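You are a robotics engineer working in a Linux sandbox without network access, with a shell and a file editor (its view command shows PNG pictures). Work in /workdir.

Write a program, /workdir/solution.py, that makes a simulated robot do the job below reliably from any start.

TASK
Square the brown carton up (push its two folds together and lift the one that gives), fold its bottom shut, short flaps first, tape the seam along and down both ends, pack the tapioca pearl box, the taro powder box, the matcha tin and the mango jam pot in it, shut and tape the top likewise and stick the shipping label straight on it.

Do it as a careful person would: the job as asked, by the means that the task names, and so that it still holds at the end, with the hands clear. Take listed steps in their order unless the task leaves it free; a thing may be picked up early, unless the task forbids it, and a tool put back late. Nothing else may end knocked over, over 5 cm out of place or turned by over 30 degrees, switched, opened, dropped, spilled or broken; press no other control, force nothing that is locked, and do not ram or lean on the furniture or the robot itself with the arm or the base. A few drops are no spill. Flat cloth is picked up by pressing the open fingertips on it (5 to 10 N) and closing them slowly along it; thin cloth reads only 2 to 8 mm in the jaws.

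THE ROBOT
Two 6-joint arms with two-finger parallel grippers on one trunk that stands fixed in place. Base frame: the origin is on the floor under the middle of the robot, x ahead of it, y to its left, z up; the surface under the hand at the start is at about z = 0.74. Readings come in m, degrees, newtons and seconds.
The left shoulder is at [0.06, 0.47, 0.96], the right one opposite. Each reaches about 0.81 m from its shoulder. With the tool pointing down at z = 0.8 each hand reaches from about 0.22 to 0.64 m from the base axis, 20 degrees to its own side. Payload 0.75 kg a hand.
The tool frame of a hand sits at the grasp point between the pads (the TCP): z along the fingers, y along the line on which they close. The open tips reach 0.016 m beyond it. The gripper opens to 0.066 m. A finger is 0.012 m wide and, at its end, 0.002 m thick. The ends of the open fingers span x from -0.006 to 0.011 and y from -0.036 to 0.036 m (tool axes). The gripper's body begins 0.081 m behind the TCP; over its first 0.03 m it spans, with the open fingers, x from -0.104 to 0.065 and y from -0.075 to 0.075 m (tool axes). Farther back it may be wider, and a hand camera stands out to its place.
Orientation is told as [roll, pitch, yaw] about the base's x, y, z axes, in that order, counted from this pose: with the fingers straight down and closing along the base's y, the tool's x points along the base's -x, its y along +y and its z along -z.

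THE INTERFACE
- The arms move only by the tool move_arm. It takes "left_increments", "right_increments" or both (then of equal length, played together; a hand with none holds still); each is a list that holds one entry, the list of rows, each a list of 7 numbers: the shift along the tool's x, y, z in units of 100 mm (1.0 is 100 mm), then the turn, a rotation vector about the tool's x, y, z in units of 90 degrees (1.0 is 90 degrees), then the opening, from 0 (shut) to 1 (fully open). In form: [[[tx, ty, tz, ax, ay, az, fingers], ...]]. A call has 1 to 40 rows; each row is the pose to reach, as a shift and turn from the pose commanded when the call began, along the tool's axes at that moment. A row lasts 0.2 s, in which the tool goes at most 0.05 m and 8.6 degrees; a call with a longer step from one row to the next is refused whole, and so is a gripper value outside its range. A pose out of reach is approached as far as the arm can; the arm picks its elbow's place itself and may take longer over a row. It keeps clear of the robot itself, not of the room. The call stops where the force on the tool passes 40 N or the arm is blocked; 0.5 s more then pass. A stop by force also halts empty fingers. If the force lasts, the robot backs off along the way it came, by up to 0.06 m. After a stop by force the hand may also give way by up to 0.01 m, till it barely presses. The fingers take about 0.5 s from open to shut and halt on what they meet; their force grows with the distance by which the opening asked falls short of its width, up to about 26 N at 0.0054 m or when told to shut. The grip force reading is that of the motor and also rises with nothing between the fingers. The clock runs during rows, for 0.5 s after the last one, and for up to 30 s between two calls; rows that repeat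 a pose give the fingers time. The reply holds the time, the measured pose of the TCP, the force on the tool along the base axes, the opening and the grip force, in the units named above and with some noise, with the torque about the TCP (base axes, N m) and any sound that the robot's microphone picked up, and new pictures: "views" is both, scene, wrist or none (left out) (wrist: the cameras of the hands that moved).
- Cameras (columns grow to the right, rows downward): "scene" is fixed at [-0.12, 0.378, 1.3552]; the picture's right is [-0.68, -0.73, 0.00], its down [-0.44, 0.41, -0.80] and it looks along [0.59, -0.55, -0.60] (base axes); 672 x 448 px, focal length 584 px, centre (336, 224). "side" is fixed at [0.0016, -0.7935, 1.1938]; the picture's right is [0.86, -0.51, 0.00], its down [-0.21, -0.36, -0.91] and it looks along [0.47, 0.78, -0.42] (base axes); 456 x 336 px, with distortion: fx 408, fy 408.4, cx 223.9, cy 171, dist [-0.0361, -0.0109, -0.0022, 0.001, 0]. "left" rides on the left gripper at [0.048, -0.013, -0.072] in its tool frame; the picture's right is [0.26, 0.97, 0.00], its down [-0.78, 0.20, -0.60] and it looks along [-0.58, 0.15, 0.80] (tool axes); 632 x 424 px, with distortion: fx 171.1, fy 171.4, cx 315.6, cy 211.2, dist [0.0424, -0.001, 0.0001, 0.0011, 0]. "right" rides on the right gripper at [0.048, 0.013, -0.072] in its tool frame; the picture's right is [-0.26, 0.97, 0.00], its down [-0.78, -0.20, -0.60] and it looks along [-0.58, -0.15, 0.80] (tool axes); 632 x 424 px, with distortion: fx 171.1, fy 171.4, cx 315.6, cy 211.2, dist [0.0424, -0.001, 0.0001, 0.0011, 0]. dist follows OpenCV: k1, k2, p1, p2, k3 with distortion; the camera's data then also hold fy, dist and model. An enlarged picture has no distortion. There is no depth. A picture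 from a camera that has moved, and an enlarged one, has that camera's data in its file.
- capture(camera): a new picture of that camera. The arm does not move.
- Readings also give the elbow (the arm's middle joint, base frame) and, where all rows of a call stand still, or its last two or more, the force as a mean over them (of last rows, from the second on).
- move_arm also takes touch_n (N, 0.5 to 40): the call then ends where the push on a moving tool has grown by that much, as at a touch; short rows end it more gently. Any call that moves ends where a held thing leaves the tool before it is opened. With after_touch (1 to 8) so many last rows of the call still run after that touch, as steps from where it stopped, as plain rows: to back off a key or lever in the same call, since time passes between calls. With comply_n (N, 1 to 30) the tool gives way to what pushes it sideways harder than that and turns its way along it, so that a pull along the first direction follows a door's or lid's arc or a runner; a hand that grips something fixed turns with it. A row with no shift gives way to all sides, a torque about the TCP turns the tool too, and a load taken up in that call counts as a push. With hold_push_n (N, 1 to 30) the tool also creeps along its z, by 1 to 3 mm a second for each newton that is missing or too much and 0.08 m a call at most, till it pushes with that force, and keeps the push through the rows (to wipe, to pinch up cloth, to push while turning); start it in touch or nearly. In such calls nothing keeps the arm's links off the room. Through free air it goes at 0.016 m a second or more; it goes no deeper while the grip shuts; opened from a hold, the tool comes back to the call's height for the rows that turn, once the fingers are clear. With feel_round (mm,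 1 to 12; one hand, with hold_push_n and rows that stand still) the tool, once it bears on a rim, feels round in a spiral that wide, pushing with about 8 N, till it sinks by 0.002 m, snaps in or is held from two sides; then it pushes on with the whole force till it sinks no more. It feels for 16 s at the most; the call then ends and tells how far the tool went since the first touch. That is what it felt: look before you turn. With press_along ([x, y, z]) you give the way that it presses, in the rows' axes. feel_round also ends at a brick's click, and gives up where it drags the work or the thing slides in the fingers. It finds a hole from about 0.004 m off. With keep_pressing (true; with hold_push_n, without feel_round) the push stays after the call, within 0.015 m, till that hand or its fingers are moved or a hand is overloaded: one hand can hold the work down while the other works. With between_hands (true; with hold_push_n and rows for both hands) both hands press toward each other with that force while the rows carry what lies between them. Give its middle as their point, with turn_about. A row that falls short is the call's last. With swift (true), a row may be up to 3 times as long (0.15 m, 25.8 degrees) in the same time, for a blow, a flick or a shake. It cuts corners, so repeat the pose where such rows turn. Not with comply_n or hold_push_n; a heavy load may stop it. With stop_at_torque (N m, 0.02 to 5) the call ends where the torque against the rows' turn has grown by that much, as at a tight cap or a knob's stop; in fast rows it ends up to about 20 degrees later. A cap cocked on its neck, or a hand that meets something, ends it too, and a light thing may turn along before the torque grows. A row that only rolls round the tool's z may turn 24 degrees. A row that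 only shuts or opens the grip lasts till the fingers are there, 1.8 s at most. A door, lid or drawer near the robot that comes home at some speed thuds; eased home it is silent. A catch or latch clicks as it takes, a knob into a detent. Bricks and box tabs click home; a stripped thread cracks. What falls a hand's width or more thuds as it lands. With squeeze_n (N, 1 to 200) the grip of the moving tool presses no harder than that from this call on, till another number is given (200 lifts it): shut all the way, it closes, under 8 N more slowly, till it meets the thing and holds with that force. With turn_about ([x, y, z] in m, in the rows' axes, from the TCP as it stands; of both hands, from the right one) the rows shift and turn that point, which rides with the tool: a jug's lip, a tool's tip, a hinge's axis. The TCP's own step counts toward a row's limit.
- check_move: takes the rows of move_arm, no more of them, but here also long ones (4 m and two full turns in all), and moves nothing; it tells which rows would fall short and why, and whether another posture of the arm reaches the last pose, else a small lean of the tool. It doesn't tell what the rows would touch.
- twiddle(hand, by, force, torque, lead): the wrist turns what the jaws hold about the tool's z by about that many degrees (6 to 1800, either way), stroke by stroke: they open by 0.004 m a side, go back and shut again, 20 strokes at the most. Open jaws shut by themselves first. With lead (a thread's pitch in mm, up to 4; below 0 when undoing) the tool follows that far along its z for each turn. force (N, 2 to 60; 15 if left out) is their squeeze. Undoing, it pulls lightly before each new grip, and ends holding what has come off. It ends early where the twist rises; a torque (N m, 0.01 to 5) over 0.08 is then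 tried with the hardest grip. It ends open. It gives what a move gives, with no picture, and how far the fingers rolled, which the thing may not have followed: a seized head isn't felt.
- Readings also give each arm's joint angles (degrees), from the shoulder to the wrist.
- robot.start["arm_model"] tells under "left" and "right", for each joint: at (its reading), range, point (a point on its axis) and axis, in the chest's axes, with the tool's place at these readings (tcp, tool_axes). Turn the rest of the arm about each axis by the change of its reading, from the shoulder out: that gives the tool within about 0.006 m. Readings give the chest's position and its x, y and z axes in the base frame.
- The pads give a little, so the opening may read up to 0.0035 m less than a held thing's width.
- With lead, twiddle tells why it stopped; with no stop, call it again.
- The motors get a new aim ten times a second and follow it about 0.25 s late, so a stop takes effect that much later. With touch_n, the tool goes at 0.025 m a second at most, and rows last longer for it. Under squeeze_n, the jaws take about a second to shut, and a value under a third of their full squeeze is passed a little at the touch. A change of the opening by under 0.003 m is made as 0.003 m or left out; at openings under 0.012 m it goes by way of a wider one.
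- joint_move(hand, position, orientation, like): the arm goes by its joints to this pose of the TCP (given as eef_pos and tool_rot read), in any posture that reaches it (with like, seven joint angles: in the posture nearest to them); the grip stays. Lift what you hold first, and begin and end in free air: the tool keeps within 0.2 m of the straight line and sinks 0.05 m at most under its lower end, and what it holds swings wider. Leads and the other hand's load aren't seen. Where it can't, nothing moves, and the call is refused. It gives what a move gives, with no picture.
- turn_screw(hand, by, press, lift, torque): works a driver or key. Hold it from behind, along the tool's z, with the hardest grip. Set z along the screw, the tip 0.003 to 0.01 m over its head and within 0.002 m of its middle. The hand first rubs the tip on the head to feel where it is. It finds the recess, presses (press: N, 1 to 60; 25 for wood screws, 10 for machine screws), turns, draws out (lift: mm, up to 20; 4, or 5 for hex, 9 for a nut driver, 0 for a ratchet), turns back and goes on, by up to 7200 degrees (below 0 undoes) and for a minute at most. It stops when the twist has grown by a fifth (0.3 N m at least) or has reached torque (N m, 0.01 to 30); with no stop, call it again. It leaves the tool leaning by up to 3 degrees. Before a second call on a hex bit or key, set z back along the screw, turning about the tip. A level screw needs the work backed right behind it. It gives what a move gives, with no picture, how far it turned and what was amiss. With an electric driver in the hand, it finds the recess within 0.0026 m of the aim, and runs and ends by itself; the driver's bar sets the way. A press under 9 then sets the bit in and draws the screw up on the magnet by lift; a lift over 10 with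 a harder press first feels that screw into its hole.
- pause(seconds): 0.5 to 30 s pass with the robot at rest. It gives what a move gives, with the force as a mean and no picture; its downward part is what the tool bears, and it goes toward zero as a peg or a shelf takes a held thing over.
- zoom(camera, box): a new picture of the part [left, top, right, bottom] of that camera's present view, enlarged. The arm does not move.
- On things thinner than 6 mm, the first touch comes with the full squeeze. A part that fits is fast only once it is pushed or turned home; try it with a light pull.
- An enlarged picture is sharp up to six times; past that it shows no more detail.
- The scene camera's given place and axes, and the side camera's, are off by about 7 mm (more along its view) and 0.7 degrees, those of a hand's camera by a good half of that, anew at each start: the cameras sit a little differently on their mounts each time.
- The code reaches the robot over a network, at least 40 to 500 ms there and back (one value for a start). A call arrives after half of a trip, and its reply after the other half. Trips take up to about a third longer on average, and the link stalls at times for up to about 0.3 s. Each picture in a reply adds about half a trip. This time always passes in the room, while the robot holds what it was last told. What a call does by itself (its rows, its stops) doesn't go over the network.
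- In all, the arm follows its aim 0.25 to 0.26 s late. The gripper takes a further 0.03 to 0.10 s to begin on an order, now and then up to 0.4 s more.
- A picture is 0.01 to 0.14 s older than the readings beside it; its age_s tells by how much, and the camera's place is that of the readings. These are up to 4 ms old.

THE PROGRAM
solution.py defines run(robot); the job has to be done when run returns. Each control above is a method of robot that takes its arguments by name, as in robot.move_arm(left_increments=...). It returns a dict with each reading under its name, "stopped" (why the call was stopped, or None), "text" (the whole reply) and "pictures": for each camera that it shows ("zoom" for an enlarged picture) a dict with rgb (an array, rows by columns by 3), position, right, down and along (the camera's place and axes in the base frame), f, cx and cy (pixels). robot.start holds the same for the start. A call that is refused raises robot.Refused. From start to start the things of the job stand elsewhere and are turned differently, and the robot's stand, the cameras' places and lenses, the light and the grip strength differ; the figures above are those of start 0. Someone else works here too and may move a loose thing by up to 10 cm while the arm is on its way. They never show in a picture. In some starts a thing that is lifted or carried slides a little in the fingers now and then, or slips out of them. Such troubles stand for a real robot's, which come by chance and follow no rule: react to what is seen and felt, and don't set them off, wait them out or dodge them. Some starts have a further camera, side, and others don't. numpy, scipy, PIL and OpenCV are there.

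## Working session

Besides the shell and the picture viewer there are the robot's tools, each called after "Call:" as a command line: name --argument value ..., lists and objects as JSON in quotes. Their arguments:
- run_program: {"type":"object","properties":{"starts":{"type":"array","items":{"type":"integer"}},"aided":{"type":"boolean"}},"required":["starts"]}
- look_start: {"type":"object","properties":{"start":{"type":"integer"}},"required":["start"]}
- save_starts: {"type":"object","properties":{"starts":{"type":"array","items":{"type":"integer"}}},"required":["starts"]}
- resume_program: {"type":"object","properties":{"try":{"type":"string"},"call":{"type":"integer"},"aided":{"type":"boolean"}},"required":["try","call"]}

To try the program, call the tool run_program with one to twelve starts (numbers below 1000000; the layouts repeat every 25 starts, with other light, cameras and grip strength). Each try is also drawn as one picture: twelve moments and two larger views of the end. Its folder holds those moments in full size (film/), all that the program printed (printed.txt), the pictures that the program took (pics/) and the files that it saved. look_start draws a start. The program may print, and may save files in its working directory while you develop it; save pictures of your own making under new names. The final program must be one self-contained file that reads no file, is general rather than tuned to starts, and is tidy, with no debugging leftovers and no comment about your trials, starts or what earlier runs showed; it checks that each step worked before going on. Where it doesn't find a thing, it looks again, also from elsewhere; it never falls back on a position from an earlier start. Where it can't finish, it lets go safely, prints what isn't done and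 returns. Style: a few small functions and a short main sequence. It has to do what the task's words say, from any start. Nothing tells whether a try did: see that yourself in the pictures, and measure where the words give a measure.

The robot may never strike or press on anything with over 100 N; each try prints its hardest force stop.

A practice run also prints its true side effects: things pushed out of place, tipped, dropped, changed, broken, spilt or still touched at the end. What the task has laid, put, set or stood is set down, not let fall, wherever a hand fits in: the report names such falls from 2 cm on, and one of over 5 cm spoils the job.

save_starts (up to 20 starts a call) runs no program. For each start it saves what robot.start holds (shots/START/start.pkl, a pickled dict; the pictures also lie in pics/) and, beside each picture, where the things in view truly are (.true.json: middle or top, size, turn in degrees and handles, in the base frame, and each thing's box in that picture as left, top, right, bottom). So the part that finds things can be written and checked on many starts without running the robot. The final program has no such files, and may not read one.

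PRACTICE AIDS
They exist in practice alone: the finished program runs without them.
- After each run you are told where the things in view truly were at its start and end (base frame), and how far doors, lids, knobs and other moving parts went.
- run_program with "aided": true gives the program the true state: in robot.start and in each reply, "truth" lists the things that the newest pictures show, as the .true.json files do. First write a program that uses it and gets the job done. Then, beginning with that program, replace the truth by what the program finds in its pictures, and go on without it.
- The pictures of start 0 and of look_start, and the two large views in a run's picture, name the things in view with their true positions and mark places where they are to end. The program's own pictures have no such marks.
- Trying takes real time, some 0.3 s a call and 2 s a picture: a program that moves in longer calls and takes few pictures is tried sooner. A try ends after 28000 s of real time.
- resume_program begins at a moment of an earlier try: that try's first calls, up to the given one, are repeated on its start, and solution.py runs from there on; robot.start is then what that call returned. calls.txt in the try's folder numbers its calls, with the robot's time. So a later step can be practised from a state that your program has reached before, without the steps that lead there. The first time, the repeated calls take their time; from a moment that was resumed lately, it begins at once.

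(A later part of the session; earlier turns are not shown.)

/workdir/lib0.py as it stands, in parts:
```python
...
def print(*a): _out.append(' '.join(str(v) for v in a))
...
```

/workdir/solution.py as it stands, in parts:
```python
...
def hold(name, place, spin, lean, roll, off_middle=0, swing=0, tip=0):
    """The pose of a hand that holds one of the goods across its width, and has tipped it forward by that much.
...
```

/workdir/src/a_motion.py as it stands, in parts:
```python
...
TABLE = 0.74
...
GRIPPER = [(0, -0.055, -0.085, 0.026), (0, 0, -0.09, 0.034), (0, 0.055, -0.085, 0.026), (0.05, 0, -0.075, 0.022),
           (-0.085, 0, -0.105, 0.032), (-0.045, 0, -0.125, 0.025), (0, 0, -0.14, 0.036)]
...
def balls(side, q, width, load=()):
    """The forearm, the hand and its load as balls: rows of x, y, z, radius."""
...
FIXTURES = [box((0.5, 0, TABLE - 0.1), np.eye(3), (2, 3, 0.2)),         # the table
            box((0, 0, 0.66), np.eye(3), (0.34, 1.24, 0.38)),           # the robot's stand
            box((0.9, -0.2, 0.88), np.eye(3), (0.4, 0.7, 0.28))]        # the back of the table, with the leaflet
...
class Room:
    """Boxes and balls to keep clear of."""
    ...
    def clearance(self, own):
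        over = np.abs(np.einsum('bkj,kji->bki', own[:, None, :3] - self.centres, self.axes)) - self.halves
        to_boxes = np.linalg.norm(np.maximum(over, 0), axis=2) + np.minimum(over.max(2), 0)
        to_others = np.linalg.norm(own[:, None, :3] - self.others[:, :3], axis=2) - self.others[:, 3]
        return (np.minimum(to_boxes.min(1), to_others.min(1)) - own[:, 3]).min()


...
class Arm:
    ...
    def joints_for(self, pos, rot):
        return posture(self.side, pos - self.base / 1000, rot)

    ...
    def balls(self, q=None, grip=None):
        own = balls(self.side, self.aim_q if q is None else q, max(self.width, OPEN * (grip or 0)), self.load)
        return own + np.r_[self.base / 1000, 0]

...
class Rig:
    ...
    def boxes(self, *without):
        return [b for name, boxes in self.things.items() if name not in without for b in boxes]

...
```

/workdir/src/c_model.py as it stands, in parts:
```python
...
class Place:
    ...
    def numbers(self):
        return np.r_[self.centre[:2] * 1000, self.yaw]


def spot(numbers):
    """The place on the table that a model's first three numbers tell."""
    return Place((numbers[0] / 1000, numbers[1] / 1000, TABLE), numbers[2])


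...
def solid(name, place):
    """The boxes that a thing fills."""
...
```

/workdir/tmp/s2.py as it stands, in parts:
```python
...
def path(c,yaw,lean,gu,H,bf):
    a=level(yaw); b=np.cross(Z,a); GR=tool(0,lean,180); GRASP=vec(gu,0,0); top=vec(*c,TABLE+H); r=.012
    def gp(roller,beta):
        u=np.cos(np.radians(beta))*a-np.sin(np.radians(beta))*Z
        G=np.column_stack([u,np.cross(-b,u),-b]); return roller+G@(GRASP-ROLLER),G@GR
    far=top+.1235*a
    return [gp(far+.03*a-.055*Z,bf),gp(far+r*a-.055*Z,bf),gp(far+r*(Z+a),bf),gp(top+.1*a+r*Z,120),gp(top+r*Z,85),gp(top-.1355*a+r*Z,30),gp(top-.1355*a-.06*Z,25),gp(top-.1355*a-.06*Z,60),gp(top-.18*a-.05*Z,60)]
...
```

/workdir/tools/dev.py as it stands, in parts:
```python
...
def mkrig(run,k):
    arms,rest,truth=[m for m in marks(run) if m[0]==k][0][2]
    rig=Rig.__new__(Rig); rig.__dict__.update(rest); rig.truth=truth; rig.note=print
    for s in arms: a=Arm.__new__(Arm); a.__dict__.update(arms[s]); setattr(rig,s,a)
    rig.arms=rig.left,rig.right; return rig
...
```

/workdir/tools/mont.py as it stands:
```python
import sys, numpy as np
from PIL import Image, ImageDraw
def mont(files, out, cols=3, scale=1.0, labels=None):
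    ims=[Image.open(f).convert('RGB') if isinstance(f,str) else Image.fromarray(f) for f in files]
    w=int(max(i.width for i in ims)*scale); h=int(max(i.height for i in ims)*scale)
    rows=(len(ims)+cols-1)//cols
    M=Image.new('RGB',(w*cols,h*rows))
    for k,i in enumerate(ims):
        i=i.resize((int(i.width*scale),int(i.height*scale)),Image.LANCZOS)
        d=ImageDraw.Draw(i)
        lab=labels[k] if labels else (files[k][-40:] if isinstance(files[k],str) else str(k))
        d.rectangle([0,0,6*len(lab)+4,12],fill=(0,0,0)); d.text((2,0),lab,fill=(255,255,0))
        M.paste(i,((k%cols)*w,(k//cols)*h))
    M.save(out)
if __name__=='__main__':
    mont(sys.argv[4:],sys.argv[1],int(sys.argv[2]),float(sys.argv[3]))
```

View /workdir/tmp/e131s.png

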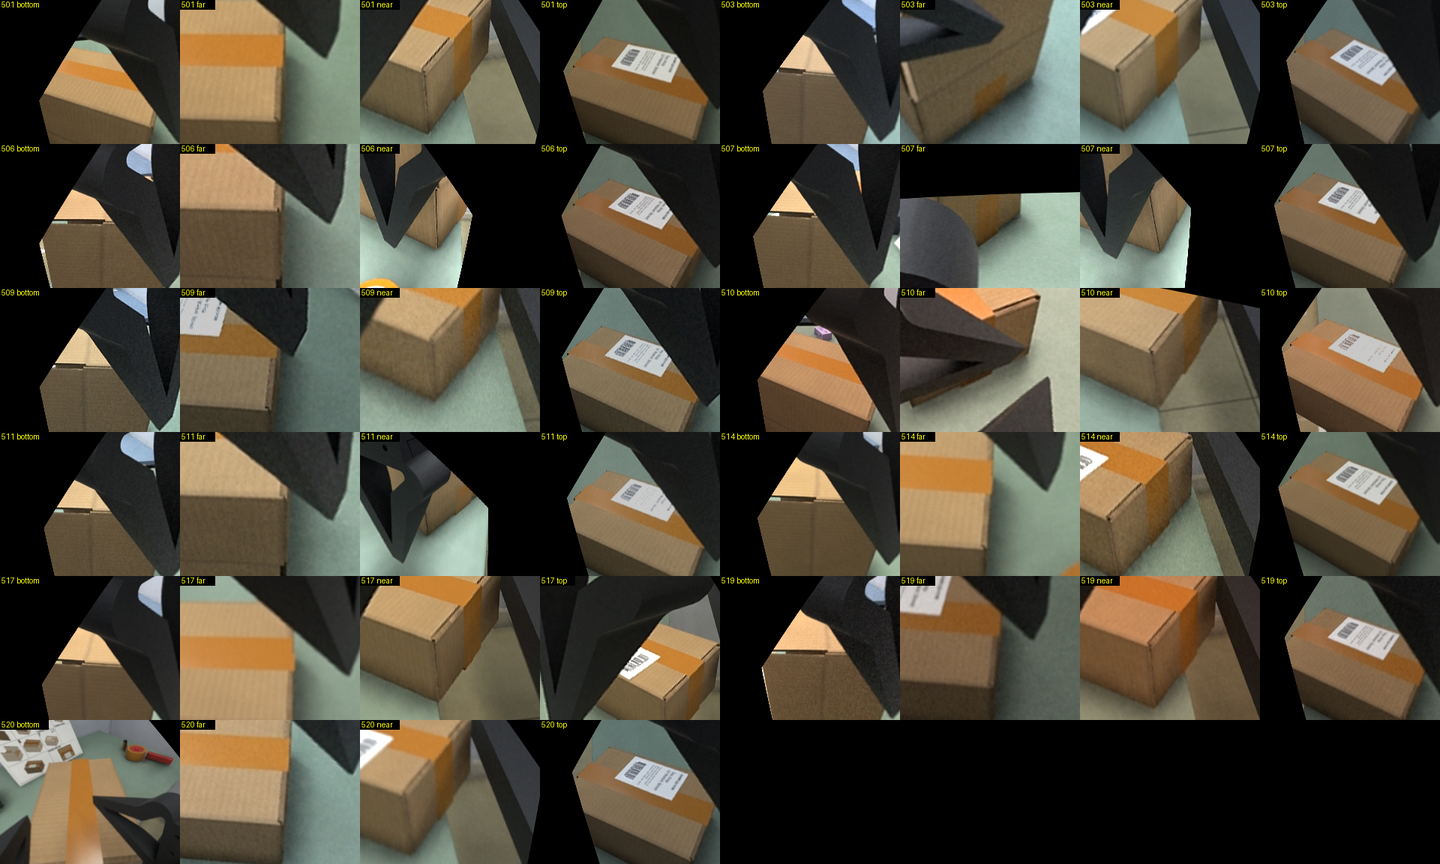

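```bash
cd /workdir && ls runs/131_start515/film/; ls runs/131_start515/pics | grep png | tr '\n' ' ' | cut -c1-900
```

```text
00_0s.png
01_29s.png
02_58s.png
03_89s.png
04_119s.png
05_159s.png
06_192s.png
07_256s.png
08_327s.png
09_413s.png
10_522s.png
11_636s.png
000_left.png 000_right.png 000_scene.png 000_side.png 006_left.png 010_left.png 016_left.png 020_left.png 024_left.png 028_left.png 033_left.png 037_left.png 042_right.png 046_right.png 049_right.png 053_right.png 057_right.png 061_right.png 065_right.png 069_right.png 075_right.png 083_right.png 088_left.png 101_left.png 106_right.png 116_left.png 119_left.png 124_left.png 127_left.png 131_left.png 134_left.png 139_left.png 142_left.png 147_right.png 150_right.png 154_right.png 157_right.png 160_right.png 164_right.png 167_right.png 170_right.png 174_right.png 185_left.png 188_left.png 193_left.png 196_left.png 200_left.png 203_left.png 207_left.png 211_left.png 215_right.png 218_right.png 221_right.png 224_right.png 228_right.png 231_right.png 234_right.png 237_right.png 241_right.png 252_left.png 255_left.png 259_left.png 263_left.png 266_left.png 269_left.png 273_left.png 277_left.pn
```

```bash
cd /workdir && python3 tools/mont.py tmp/m3.png 2 0.8 runs/131_start515/pics/106_right.png runs/131_start515/film/11_636s.png; cat > tmp/reach.py <<'E'
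import sys; sys.path.insert(0,'tools')
from dev import *
rig=mkrig('118_start15',1)
print({k:v.numbers().round() for k,v in rig.places.items()})
name='matcha tin'; rig.places[name]=spot((682,-87,0)); rig.things[name]=solid(name,rig.places[name])
rig.things.pop('taro powder box')
for arm in rig.arms:
  for lean in (15,30,45,52,60):
    best=None
    for spin in range(0,360,15):
      for roll in (0,180):
        pos,rot=hold(name,rig.places[name],spin,lean,roll)
        qs=[arm.joints_for(pos+u*Z,rot) for u in (0,.025,.048,.07)]
        j=(min(map(margin,qs))-3)/25
        hand=np.vstack([arm.balls(q,1) for q in qs])
        g0=Room(FIXTURES[2:]).clearance(hand); g1=Room(rig.boxes(name)).clearance(hand); g2=(hand[:len(GRIPPER)]@(0,0,1,-1)).min()-TABLE
        e=min(j,(g1+.002)/.017,(g2+.002)/.017)
        if best is None or e>best[0]: best=(round(e,2),spin,roll,'joint',round(j,2),'back',round(g0*1e3),'things',round(g1*1e3),'table',round(g2*1e3))
    print(arm.side,lean,*best)
E
python3 tmp/reach.py
```

```text
{'carton': array([ 432., -181.,   17.]), 'tapioca pearl box': array([556., 234.,   4.]), 'taro powder box': array([367.,  37., 128.]), 'matcha tin': array([634., -83.,  -0.]), 'mango jam pot': array([324., 145.,   0.]), 'label': array([577.,  64.,  10.]), 'tape gun': array([ 473., -621.,   34.]), 'home of the gun': array([ 473., -621.,   34.])}
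left 15 -0.47 195 180 joint -0.47 back 80 things -1 table 79
left 30 -0.5 135 0 joint -0.5 back 150 things -2 table 57
left 45 -0.57 105 0 joint -0.57 back 163 things 18 table 46
left 52 -0.62 180 0 joint -0.62 back 106 things 16 table 42
left 60 -0.67 105 180 joint -0.67 back 175 things 25 table 14
right 15 -0.47 345 180 joint -0.47 back 43 things 23 table 80
right 30 -0.5 270 180 joint -0.5 back 81 things 9 table 53
right 45 -0.15 30 0 joint -0.15 back -12 things 40 table 30
right 52 -0.01 30 0 joint -0.01 back -13 things 32 table 19
right 60 -0.03 45 0 joint -0.03 back -19 things 34 table 6
```

View /workdir/tmp/m3.png

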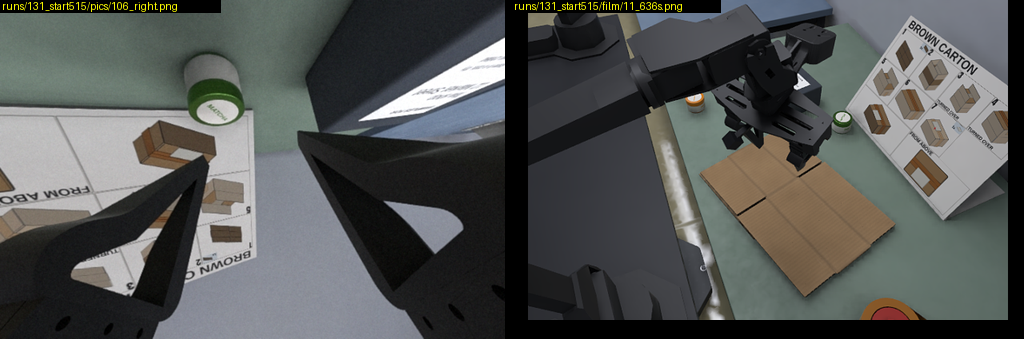

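```bash
cd /workdir && cmp solution.py old/final_v3.py && echo same && wc -l solution.py src/*.py && cat src/f_goods.py
```

```text
same
  1906 solution.py
   369 src/a_motion.py
   216 src/b_camera.py
   161 src/c_model.py
   158 src/c_search.py
   247 src/d_square.py
   118 src/e_flaps.py
   194 src/f_goods.py
   218 src/g_tape.py
    56 src/h_label.py
   177 src/i_main.py
    92 src/z_dev.py
  3912 total


# ---------------------------------------------------------------- the goods

BITE = 0.007                            # from the top of a thing down to the grasp point
PACKING = 15, 180                       # the lean and roll with which a hand fits into the carton
STYLES = list(product((0, 15, 30, 38, 45, 52), (0, 180), (0, 0.025, -0.025), (0, 13, -13, 21, -21)))
SLOTS = (1, 1), (-1, 1), (1, -1), (-1, -1)      # far or near, left or right
ASIDE = range(260, 501, 40), range(100, 381, 40), range(-90, 90, 30)        # x, y and yaw of spots out of the way
HANDY = range(280, 461, 20), range(-60, 61, 15), range(0, 61, 15)           # and of spots that both hands reach
ANYWHERE = range(280, 481, 50), range(-40, 361, 50), range(0, 360, 30)


def hold(name, place, spin, lean, roll, off_middle=0, swing=0, tip=0):
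    """The pose of a hand that holds one of the goods across its width, and has tipped it forward by that much.
    What has fallen over is held near an upper edge. Lean, roll, off_middle and swing are the style of a grip."""
    half, axes = vec(*SIZES[name]) / 2, place.axes @ turn(Z, spin) @ turn(Y, tip)
    point = vec(off_middle, 0, half[2] - BITE) if name in GOODS else (np.maximum(half, 0.027) - 0.022) * (Z - X)
    pos = place.at(0, 0, half[0 if tip else 2]) + axes @ (point - 0.011 * np.sin(np.radians(swing)) * Y)
    return pos, axes @ turn(X, swing) @ tool(0, lean, roll)


def bulk(name, place):
    """One of the goods as balls."""
    half = vec(*SIZES[name]) / 2
    return np.array([(*place.at(*(half * Z + end * np.maximum(half - 0.026, 0))), 0.033) for end in (-1, 1)])


def free_spots(rig, name, xs, ys, yaws, merit=1.0):
    """(merit, place) for the places at which the thing has room."""
    room, places = Room(rig.boxes(name)), [spot(n) for n in product(xs, ys, [0] if is_round(name) else yaws)]
    gaps = [min(room.clearance(bulk(name, place)), spare(rig, bulk(name, place)) - 0.025) for place in places]
    return [(min(merit, gap / 0.025), place) for gap, place in zip(gaps, places) if gap > 0]


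def best_grip(rig, arm, name, place, style):
    """(ease, grip) for the best of the grips of this style."""
    def ease(grip):
        pos, rot = hold(name, place, *grip)
        return rig.ease(arm, [(pos + up * Z, rot) for up in (0, 0.025, 0.048, 0.07)], name), grip

    spins = range(0, 360, 15) if is_round(name) else (0, 180) if ' box' in name else (0,)
    return max(ease((spin, *style)) for spin in spins)


def plan_carry(rig, name, spots, tip):
    """The best arm, grip, spot and grip at that spot, for bringing a thing to one of the spots."""
    styles = [style for style in STYLES if style[0] >= 0.4 * tip and (name in BOXES or not style[2])]
    takes = [(*best_grip(rig, arm, name, rig.places[name], style), arm) for arm in rig.arms for style in styles]
    takes = [(take * (1 - abs(grip[3]) / 0.035) * (1 - abs(grip[4]) / 30), grip, arm)
             for take, grip, arm in takes if take > 0]
    best, plan = 0, None
    for take, grip, arm in sorted(takes, key=lambda take: 0.002 * take[1][1] - take[0]):
        for merit, place in sorted(spots, key=lambda spot: -spot[0]):
            if take * merit > 1.1 * best:
                leave, last_grip = best_grip(rig, arm, name, place, (*grip[1:4], 0, tip))
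                if take * min(merit, leave) > best:
                    best, plan = take * min(merit, leave), (arm, grip, place, last_grip)
    if not plan:
        raise Failed(f'the {name} is out of reach')
    return plan


def shut_on(rig, arm, name, width):
    if arm.trail() > 0.01:
        raise Failed(f'something is in the way of the hand at the {name}')
    rig.go(arm, grip=0)
    if abs(arm.width - width) > 0.006:
        raise Failed(f'the {name} is not in the fingers')


def pick(rig, arm, name, grip):
    park(rig, rig.other(arm))
    pos, rot = hold(name, rig.places[name], *grip)
    rig.travel(arm, pos + 0.07 * Z, rot, 1)
    place = confirm(rig, arm, name)
    pos, rot = hold(name, place, *grip)
    rig.go(arm, pos + 0.05 * Z, rot)
    rig.go(arm, pos, step=0.012)
    shut_on(rig, arm, name, SIZES[name][1])
    del rig.things[name]
    arm.load = [(*rot.T @ (ball[:3] - pos), ball[3]) for ball in bulk(name, place)]
    arm.weight, arm.source = (1.3, np.zeros(3)), (pos, rot)
    rig.go(arm, pos + 0.07 * Z)


def put(rig, arm, pos, rot, way=(0.07 * Z,)):
    """Come down by way of these offsets, let go and go back."""
    rig.travel(arm, pos + way[0], rot)
    rig.move({arm: [(pos + offset, rot, None) for offset in (*way[1:], 0.015 * Z)]}, step=0.012)
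    arm.unload()
    rig.go(arm, pos, step=0.005)
    rig.go(arm, grip=1)
    rig.move({arm: [(pos + offset, rot, None) for offset in way[::-1]]}, step=0.02)


def shift(rig, name, spots, then=None):
    """Bring a thing to one of the spots; a quarter turn on the way makes it lie as `then`."""
    arm, grip, place, last_grip = plan_carry(rig, name, spots, 90 if then else 0)
    rig.note('plan', name, arm.side, grip, place.numbers(), last_grip)
    pick(rig, arm, name, grip)
    put(rig, arm, *hold(name, place, *last_grip))
    then = then or name
    rig.places[then] = Place(place.centre, place.yaw + last_grip[0] + 90 * (SIZES[then][1] != SIZES[name][1]))
    locate(rig, then, [look(rig, arm)])


def bring_in_reach(rig, name, arms, style, area, least):
    """Shift a thing, unless one of these arms can take it in this style where it is."""
    def ease(place):
        return max(best_grip(rig, arm, name, place, style)[0] for arm in arms)

    if ease(rig.places[name]) < least:
        shift(rig, name, [(min(merit, ease(place)), place) for merit, place in free_spots(rig, name, *area)])


def set_upright(rig, name):
    """If it has fallen over, turn it back by quarter turns."""
    for lie, then in pairwise(reversed(LIES[name])):
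        if lie in rig.things:
            bring_in_reach(rig, lie, rig.arms, (52, 0), ANYWHERE, 0.9)
            shift(rig, lie, free_spots(rig, lie, *ANYWHERE), then)


def clear_way(rig, zone):
    """Move the goods that are in the zone aside, if need be from hand to hand by way of the table."""
    for name in GOODS:
        set_upright(rig, name)
    for _ in range(10):
        blocking = [name for name in GOODS if Room(zone).clearance(bulk(name, rig.places[name])) < 0]
        if not blocking:
            return
        name = max(blocking, key=lambda name: rig.places[name].centre[1])
        shift(rig, name, free_spots(rig, name, *ASIDE) + free_spots(rig, name, *HANDY, 0.2))
    raise Failed('there is no room for the carton')


def fetch(rig, name):
    """Take one of the goods with the right hand's packing grip."""
    set_upright(rig, name)
    bring_in_reach(rig, name, [rig.right], PACKING, HANDY, 0.4)
    ease, grip = best_grip(rig, rig.right, name, rig.places[name], PACKING)
    if ease < 0:
        raise Failed(f'the {name} is out of reach')
    pick(rig, rig.right, name, grip)


def slot_place(carton, end, side):
    return carton.shifted(0.055 * end, 0.036 * side, 2 * CARD)


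def slot_poses(name, carton, end, side):
    """The hand is nearly as wide as the carton: it swings its fingers aside and threads in end by end.
    Gives its last pose and the offsets on the way there."""
    _, width, height = SIZES[name]
    swing = turn(X, 15 * side)
    pos = vec(end * 0.055, side * 0.0165, 2 * CARD) + swing @ vec(0, side * width / 2, height - BITE)
    way = [carton.axes @ vec(0, side * out, up) for out, up in
           ((-0.0025, 0.21), (-0.0025, 0.08), (-0.0135, 0.068), (-0.0135, 0.04), (-0.0045, 0.03))]
    return carton.at(*pos), carton.axes @ swing @ tool(90 - 90 * end, *PACKING), way


def within(carton, place):
    return (np.abs(carton.axes.T @ (place.centre - carton.centre))[:2] < (LENGTH / 2, WIDTH / 2)).all()


def seen_inside(rig, name, carton, end, side):
    """Look into the carton, from both its ends if need be."""
    views = []
    for over, ways in ((end, [name]), (-end, LIES[name])):
        pos, rot, way = slot_poses(name, carton, over, side)
        rig.travel(rig.right, pos + way[0], rot, 1)
        views.append(look(rig, rig.right))
        for lie in ways:
            model = thing_model(lie, slot_place(carton, end, side))
            if spotted(rig, views, model, LOOKS[lie][1]) and within(carton, spot(model.numbers)):
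                rig.note('inside', lie, model)
                rig.places[name] = spot(model.numbers)
                return True
    return False


def pack(rig, name):
    """Set one of the goods in the first free quarter of the carton, unless it has slipped in already."""
    carton = find_carton(rig, carton_model('upright', rig.places['carton']), rig.arms)
    taken = Room(FIXTURES[1:] + [b for other in rig.packed for b in solid(other, rig.places[other])])
    slot = max(SLOTS, key=lambda slot: min(-0.003, taken.clearance(bulk(name, slot_place(carton, *slot)))))
    if any(lie in rig.things and not within(carton, rig.places[lie]) for lie in LIES[name]):
        fetch(rig, name)
        put(rig, rig.right, *slot_poses(name, carton, *slot))
    forget(rig, LIES[name])
    if not seen_inside(rig, name, carton, *slot):
        raise Failed(f'the {name} is not in the carton')
    rig.packed.append(name)
```

```bash
cd /workdir && cat src/a_motion.py
```

```text
import re
from contextlib import suppress
from itertools import pairwise, product

import cv2
import numpy as np
from scipy.ndimage import (binary_closing, binary_opening, distance_transform_edt, gaussian_filter1d,
                           map_coordinates, uniform_filter1d)
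from scipy.spatial.transform import Rotation

X, Y, Z = np.eye(3)
TABLE = 0.74
DOWN = np.diag([-1.0, 1.0, -1.0])       # fingers straight down, closing along y
TIP = 0.016                             # from the grasp point to the fingertips
OPEN = 0.066


class Failed(Exception):
    """A step did not work."""


# ---------------------------------------------------------------- geometry

def vec(*v):
    return np.array(v, float)


def unit(v):
    return np.asarray(v, float) / np.linalg.norm(v)


def wrap(degrees, period=360):
    return (degrees + period / 2) % period - period / 2


def turn(axis, degrees):
    a = np.radians(degrees)
    k = np.array([[0, -axis[2], axis[1]], [axis[2], 0, -axis[0]], [-axis[1], axis[0], 0]])
    return np.eye(3) + np.sin(a) * k + (1 - np.cos(a)) * k @ k


def rotvec(rot):
    return Rotation.from_matrix(rot).as_rotvec()


def rotmat(v):
    return Rotation.from_rotvec(v).as_matrix()


def heading(v):
    return np.degrees(np.arctan2(v[1], v[0]))


def level(azimuth):
    return turn(Z, azimuth)[:, 0]


def tool(azimuth, lean=0.0, roll=0.0):
    """Fingers leaning from straight down toward an azimuth; at roll 0 the camera is underneath."""
    return turn(Z, azimuth) @ turn(Y, -lean) @ DOWN @ turn(Z, roll)


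def between(starts, ends, step):
    """Even steps from each start pose to its end pose; a radian of turn counts as 0.25 m."""
    legs = [(p0, r0, p1 - p0, rotvec(r1 @ r0.T)) for (p0, r0), (p1, r1) in zip(starts, ends)]
    length = max(max(np.linalg.norm(shift), 0.25 * np.linalg.norm(spin)) for *_, shift, spin in legs)
    count = max(1, int(np.ceil(length / step)))
    return [[(pos + t * shift, rotmat(t * spin) @ rot) for pos, rot, shift, spin in legs]
            for t in np.arange(1, count + 1) / count]


# ---------------------------------------------------------------- arms

SHOULDER = {'left': vec(0.06, 0.47, 0.96), 'right': vec(0.06, -0.47, 0.96)}
UPPER, KINK, FORE, HAND = 0.3059, 11.31, 0.3, 0.1997
LIMITS = np.array([[-175, 175], [-104, 70], [20, 178], [-175, 175], [5, 126], [-175, 175]])
FLANGE = np.array([[0, 0, 1], [0, 1, 0], [-1, 0, 0.0]])
DROOP = vec(0, 0.15, 0.09, 0.2, 0.2, 0)             # degrees per N m of the arm's weight
STIFFNESS = vec(1.2, 5.5, 5.5, 1.2, 1.2, 0.15)       # N m per degree
FRICTION = vec(0.14, 0.8, 0.5, 0.3, 0.3, 0.2)       # degrees by which a joint stops short
LEVERS = np.radians([0.3, 0.3, 0.25, 0.15, 0.15, 0.15])     # metres of travel per degree, roughly
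GRIPPER = [(0, -0.055, -0.085, 0.026), (0, 0, -0.09, 0.034), (0, 0.055, -0.085, 0.026), (0.05, 0, -0.075, 0.022),
           (-0.085, 0, -0.105, 0.032), (-0.045, 0, -0.125, 0.025), (0, 0, -0.14, 0.036)]
FINGER = [(0.002, 0.009, 0.007), (0.007, -0.012, 0.012), (0.015, -0.042, 0.02)]
HULL = np.array([(0, 0, -0.171, 0.047), (-0.096, 0, -0.115, 0.037), (0.045, 0, -0.086, 0.036),
                 (0, 0.042, -0.081, 0.051), (0, -0.042, -0.081, 0.051), (0, 0.028, -0.018, 0.04),
                 (0, -0.028, -0.018, 0.04)])        # the hand as the robot sees it when it keeps clear of its stand


def chain(side, q):
    """Forward kinematics: points and axes of the joints, and the tool's position and axes."""
    s = -1 if side == 'left' else 1
    waist = turn(Z, s * q[0])
    elbow = SHOULDER[side] + UPPER * (waist @ turn(Y, q[1] + KINK))[:, 2]
    fore = waist @ turn(Y, q[1] + q[2] - 90) @ turn(X, s * q[3])
    wrist = elbow + FORE * fore[:, 0]
    hand = fore @ turn(Y, q[4]) @ turn(X, s * q[5])
    points = np.array([SHOULDER[side], SHOULDER[side], elbow, wrist, wrist, wrist])
    axes = np.array([s * Z, waist[:, 1], waist[:, 1], s * fore[:, 0], fore[:, 1], s * hand[:, 0]])
    return points, axes, wrist + HAND * hand[:, 0], hand @ FLANGE


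def posture(side, pos, rot):
    """Inverse kinematics, with the arm stretched if the pose is too far."""
    s = -1 if side == 'left' else 1
    w = pos - HAND * rot[:, 2] - SHOULDER[side]
    d = np.clip(np.linalg.norm(w), 0.02, UPPER + FORE)
    lift = np.arccos(min(1, (UPPER ** 2 + d * d - FORE ** 2) / (2 * UPPER * d)))
    q1 = np.degrees(np.arctan2(np.hypot(w[0], w[1]), w[2]) - lift) - KINK
    q2 = np.degrees(np.arccos(min(1, (d * d - UPPER ** 2 - FORE ** 2) / (2 * UPPER * FORE)))) + KINK
    m = (turn(Z, heading(w)) @ turn(Y, q1 + q2 - 90)).T @ rot @ FLANGE.T
    q3, q4, q5 = np.degrees([np.arctan2(m[1, 0], -m[2, 0]), np.arccos(np.clip(m[0, 0], -1, 1)),
                             np.arctan2(m[0, 1], m[0, 2])])
    return vec(s * heading(w), q1, q2, s * q3, q4, s * q5)


def margin(q):
    """Degrees left to the nearest end of a joint's range."""
    return min((q - LIMITS[:, 0]).min(), (LIMITS[:, 1] - q).min())


def weight_torques(side, q):
    points, axes, _, rot = chain(side, q)
    shoulder, elbow, wrist = points[1:4]
    masses = [(0.8, 0.3 * shoulder + 0.7 * elbow, 1), (0.73, 0.38 * elbow + 0.62 * wrist, 2),
              (0.87, wrist + 0.1 * rot[:, 2] - 0.017 * rot[:, 0], 5)]
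    return sum((np.cross(c - points, -9.8 * m * Z) * axes).sum(1) * (np.arange(6) <= last)
               for m, c, last in masses)


def balls(side, q, width, load=()):
    """The forearm, the hand and its load as balls: rows of x, y, z, radius."""
    points, _, pos, rot = chain(side, q)
    fingers = [(0, s * (width / 2 + out), z, r) for s in (-1, 1) for out, z, r in FINGER]
    hand = np.array(GRIPPER + fingers + list(load))
    hand[:, :3] = pos + hand[:, :3] @ rot.T
    return np.vstack([hand, np.column_stack([np.linspace(points[2], points[3], 7), np.full(7, 0.04)])])


def box(centre, axes, size):
    return np.asarray(centre, float), axes, np.asarray(size) / 2


FIXTURES = [box((0.5, 0, TABLE - 0.1), np.eye(3), (2, 3, 0.2)),         # the table
            box((0, 0, 0.66), np.eye(3), (0.34, 1.24, 0.38)),           # the robot's stand
            box((0.9, -0.2, 0.88), np.eye(3), (0.4, 0.7, 0.28))]        # the back of the table, with the leaflet
NOTHING = np.array([[9.0, 9, 9, 0]])


class Room:
    """Boxes and balls to keep clear of."""

    def __init__(self, boxes, others=NOTHING):
        self.centres, self.axes, self.halves = map(np.array, zip(*boxes))
        self.others = others

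    def clearance(self, own):
        over = np.abs(np.einsum('bkj,kji->bki', own[:, None, :3] - self.centres, self.axes)) - self.halves
        to_boxes = np.linalg.norm(np.maximum(over, 0), axis=2) + np.minimum(over.max(2), 0)
        to_others = np.linalg.norm(own[:, None, :3] - self.others[:, :3], axis=2) - self.others[:, 3]
        return (np.minimum(to_boxes.min(1), to_others.min(1)) - own[:, 3]).min()


GUARDED = Room([box((0, 0, 0.6), np.eye(3), (0.326, 1.3, 0.452))])


def route(clearance, start, goal):
    """Joint angles along a short way that keeps clear, by way of up to two random postures."""
    def steps(corners):
        return np.vstack([np.linspace(a, b, 2 + int(np.abs(b - a) @ LEVERS / 0.035))[1:]
                          for a, b in zip(corners, corners[1:])])

    def free(way):
        ends = [(start, clearance(start)), (goal, clearance(goal))]
        return all(clearance(q) > min(0.03, *(c - 0.003 + 0.15 * np.abs(q - end) @ LEVERS for end, c in ends))
                   for q in way[random.permutation(len(way))])

    if margin(goal) < 0:
        raise Failed('a pose is out of reach')
    random = np.random.default_rng(0)
    if free(steps([start, goal])):
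        return steps([start, goal])
    for spread in (8, 14, 20, 30, 45):
        ways = []
        for count in (1, 2) * 120:
            vias = [start + (goal - start) * t + spread * (random.normal(size=6) - vec(0, 0.7, 0.3, 0, 0, 0))
                    for t in np.sort(random.random(count))]
            if min(map(margin, vias)) > 8:
                ways.append(steps([start, *vias, goal]))
        for way in sorted(ways, key=len):
            if free(way):
                return way
    raise Failed('there is no free way for an arm')


class Arm:
    """One arm. Its poses are true poses: the joints' offsets, droop and friction are allowed for."""

    def __init__(self, side, reading):
        self.side = side
        self.base = np.zeros(3)             # true minus given place of its shoulder, in mm
        self.offset = np.zeros(6)           # true minus read joint angles
        self.mount = np.zeros(6)            # true minus given camera pose: mm and degrees in the tool's axes
        self.table = None                   # the table's colour in its camera
        self.slack = np.zeros(6)            # the way in which each joint moved last
        self.unload()
        self.read(reading)
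        self.grip = 1.0
        self.lost = False                   # whether the pose last commanded is uncertain
        self.restart()

    def unload(self):
        self.load = []                      # balls round the thing in the hand
        self.weight = 0.0, np.zeros(3)      # its weight and its middle, in the tool's axes
        self.point = TIP * Z                # where the tool pushes, in its own axes
        self.source = None                  # the pose at which the thing was picked up

    def read(self, reading):
        self.q = np.delete(reading[self.side + '_joint angles'], 2)
        self.width = reading[self.side + '_width']

    def tool_at(self, q):
        pos, rot = chain(self.side, q)[2:]
        return pos + self.base / 1000, rot

    def joints_for(self, pos, rot):
        return posture(self.side, pos - self.base / 1000, rot)

    def pose(self):
        return self.tool_at(self.q + self.offset)

    def tips(self):
        pos, rot = self.pose()
        return pos + TIP * rot[:, 2]

    def trail(self):
        """How far the tool is from its aim."""
        return np.linalg.norm(self.pose()[0] - self.aim[0])

    def balls(self, q=None, grip=None):
        own = balls(self.side, self.aim_q if q is None else q, max(self.width, OPEN * (grip or 0)), self.load)
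        return own + np.r_[self.base / 1000, 0]

    def restart(self):
        """Go on from where the arm is."""
        self.push = np.zeros(3)             # the force that the tool is to exert
        self.aim = self.pose()
        self.aim_q = self.q + self.offset
        self.sent = self.command(self.aim_q, self.push)

    def command(self, q, push):
        points, axes, pos, rot = chain(self.side, q)
        weight, middle = self.weight
        torques = sum((np.cross(pos + rot @ at - points, force) * axes).sum(1)
                      for at, force in ((self.point, push), (middle, weight * Z)))
        motor = (q - self.offset - DROOP * weight_torques(self.side, q) + FRICTION * self.slack
                 + torques / STIFFNESS)
        return chain(self.side, motor)[2:]

    def leeway(self, q, push=0 * Z):
        """How far the command stays from the zone that the robot keeps free round its stand."""
        pos, rot = self.command(q, push)
        return GUARDED.clearance(np.column_stack([pos + HULL[:, :3] @ rot.T, HULL[:, 3]]))

    def advance(self, pos, rot):
        """Make a pose the aim and give the command that leads there."""
        q = self.joints_for(pos, rot)
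        self.slack = np.clip(self.slack + wrap(q - self.aim_q) / 0.4, -1, 1)
        self.aim, self.aim_q = (pos, rot), q
        return self.command(q, self.push)


class Rig:
    """The robot: moves its arms and takes pictures."""

    def __init__(self, robot):
        self.robot = robot
        self.left, self.right = Arm('left', robot.start), Arm('right', robot.start)
        self.arms = self.left, self.right
        self.places = {}                    # name: where it was seen last
        self.things = {}                    # name: boxes that the arms keep clear of
        self.packed = []                    # the goods that are in the carton
        self.bent = set()                   # the upper flaps that have been bent: 'long', near (-1) and far (1)
        self.top = True                     # a map of the table top
        self.spare = None                   # a map of the room that there is on it

    def call(self, name, **arguments):
        reply = getattr(self.robot, name)(**arguments)
        if 'left_width' in reply:
            self.left.read(reply)
            self.right.read(reply)
        return reply

    def other(self, arm):
        return self.left if arm is self.right else self.right

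    def boxes(self, *without):
        return [b for name, boxes in self.things.items() if name not in without for b in boxes]

    def ease(self, arm, poses, *without):
        """From 0 to 1, how well the arm can take these poses; below 0 it can't."""
        postures = [arm.joints_for(*pose[:2]) for pose in poses]
        joints = (min(map(margin, postures)) - 3) / 25
        if joints < 0:
            return joints
        hand = np.vstack([arm.balls(q, 1) for q in postures])
        gap = min(Room(FIXTURES[2:] + self.boxes(*without)).clearance(hand),
                  (hand[:len(GRIPPER)] @ (0, 0, 1, -1)).min() - TABLE)
        return min(1, joints, arm.leeway(postures[0]) / 0.02, (gap + 0.002) / 0.017)

    def anchor(self, arm):
        """Moves are told relative to the last command; one absolute move makes that command known again."""
        pos, rot = arm.sent
        try:
            self.call('joint_move', hand=arm.side, position=pos.tolist(), like=np.insert(arm.q, 2, 0).tolist(),
                      orientation=Rotation.from_matrix(rot @ DOWN.T).as_euler('xyz', degrees=True).tolist())
            arm.lost = False
        except self.robot.Refused:
            pass

    def travel(self, arm, pos, rot, grip=None, **options):
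        """Go through free air, round the things that are known."""
        if arm.lost:
            self.anchor(arm)
        room = Room(FIXTURES + self.boxes(), self.other(arm).balls())
        way = route(lambda q: room.clearance(arm.balls(q, grip)), arm.aim_q, arm.joints_for(pos, rot))
        return self.move({arm: [(*arm.tool_at(q), grip) for q in way]}, step=0.035, **options)

    def move(self, paths, step=0.025, **options):
        """Follow {arm: [(position, axes, opening), ...]}; None keeps a value. Gives the last reply."""
        arms = list(paths)
        rows = [[arm.sent + (arm.grip,) for arm in arms]]
        for goals in zip(*paths.values()):
            ends = []
            for arm, (pos, rot, grip) in zip(arms, goals):
                ends.append((arm.aim[0] if pos is None else pos, arm.aim[1] if rot is None else rot))
                arm.grip = arm.grip if grip is None else grip
            for poses in between([arm.aim for arm in arms], ends, step):
                commands = [arm.advance(*pose) for arm, pose in zip(arms, poses)]
                rows += [[pose + (arm.grip,) for arm, pose in zip(arms, part)]
                         for part in between([row[:2] for row in rows[-1]], commands, 0.035)]
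        for first in range(1, len(rows), 40):
            increments = {}
            for arm, part in zip(arms, zip(*rows[first:first + 40])):
                pos, rot = arm.sent
                increments[arm.side + '_increments'] = [[
                    [*(rot.T @ (p - pos) * 10).tolist(), *(rotvec(rot.T @ r) * 2 / np.pi).tolist(), float(g)]
                    for p, r, g in part]]
                arm.sent = part[-1][:2]
            reply = self.call('move_arm', **increments, **options)
            self.judge(reply)
        return reply

    def judge(self, reply):
        short = [(float(m), float(d)) for m, d in re.findall(r'short by ([\d.]+) m and ([\d.]+) deg', reply['text'])]
        for arm in self.arms:
            arm.lost |= bool(reply['stopped'] or short)
            if reply['stopped']:
                arm.restart()
                arm.sent = chain(arm.side, arm.q)[2:]
        if reply['stopped'] or any(m > 0.012 or d > 8 for m, d in short):
            raise Failed('an arm was stopped' if reply['stopped'] else 'a pose is out of reach')

    def go(self, arm, pos=None, rot=None, grip=None, **options):
        return self.move({arm: [(pos, rot, grip)]}, **options)

    def release(self, arms, opening, lift):
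        self.move({arm: [(None, None, opening)] for arm in arms})
        self.move({arm: [(arm.aim[0] + lift * Z, None, None)] for arm in arms})
```

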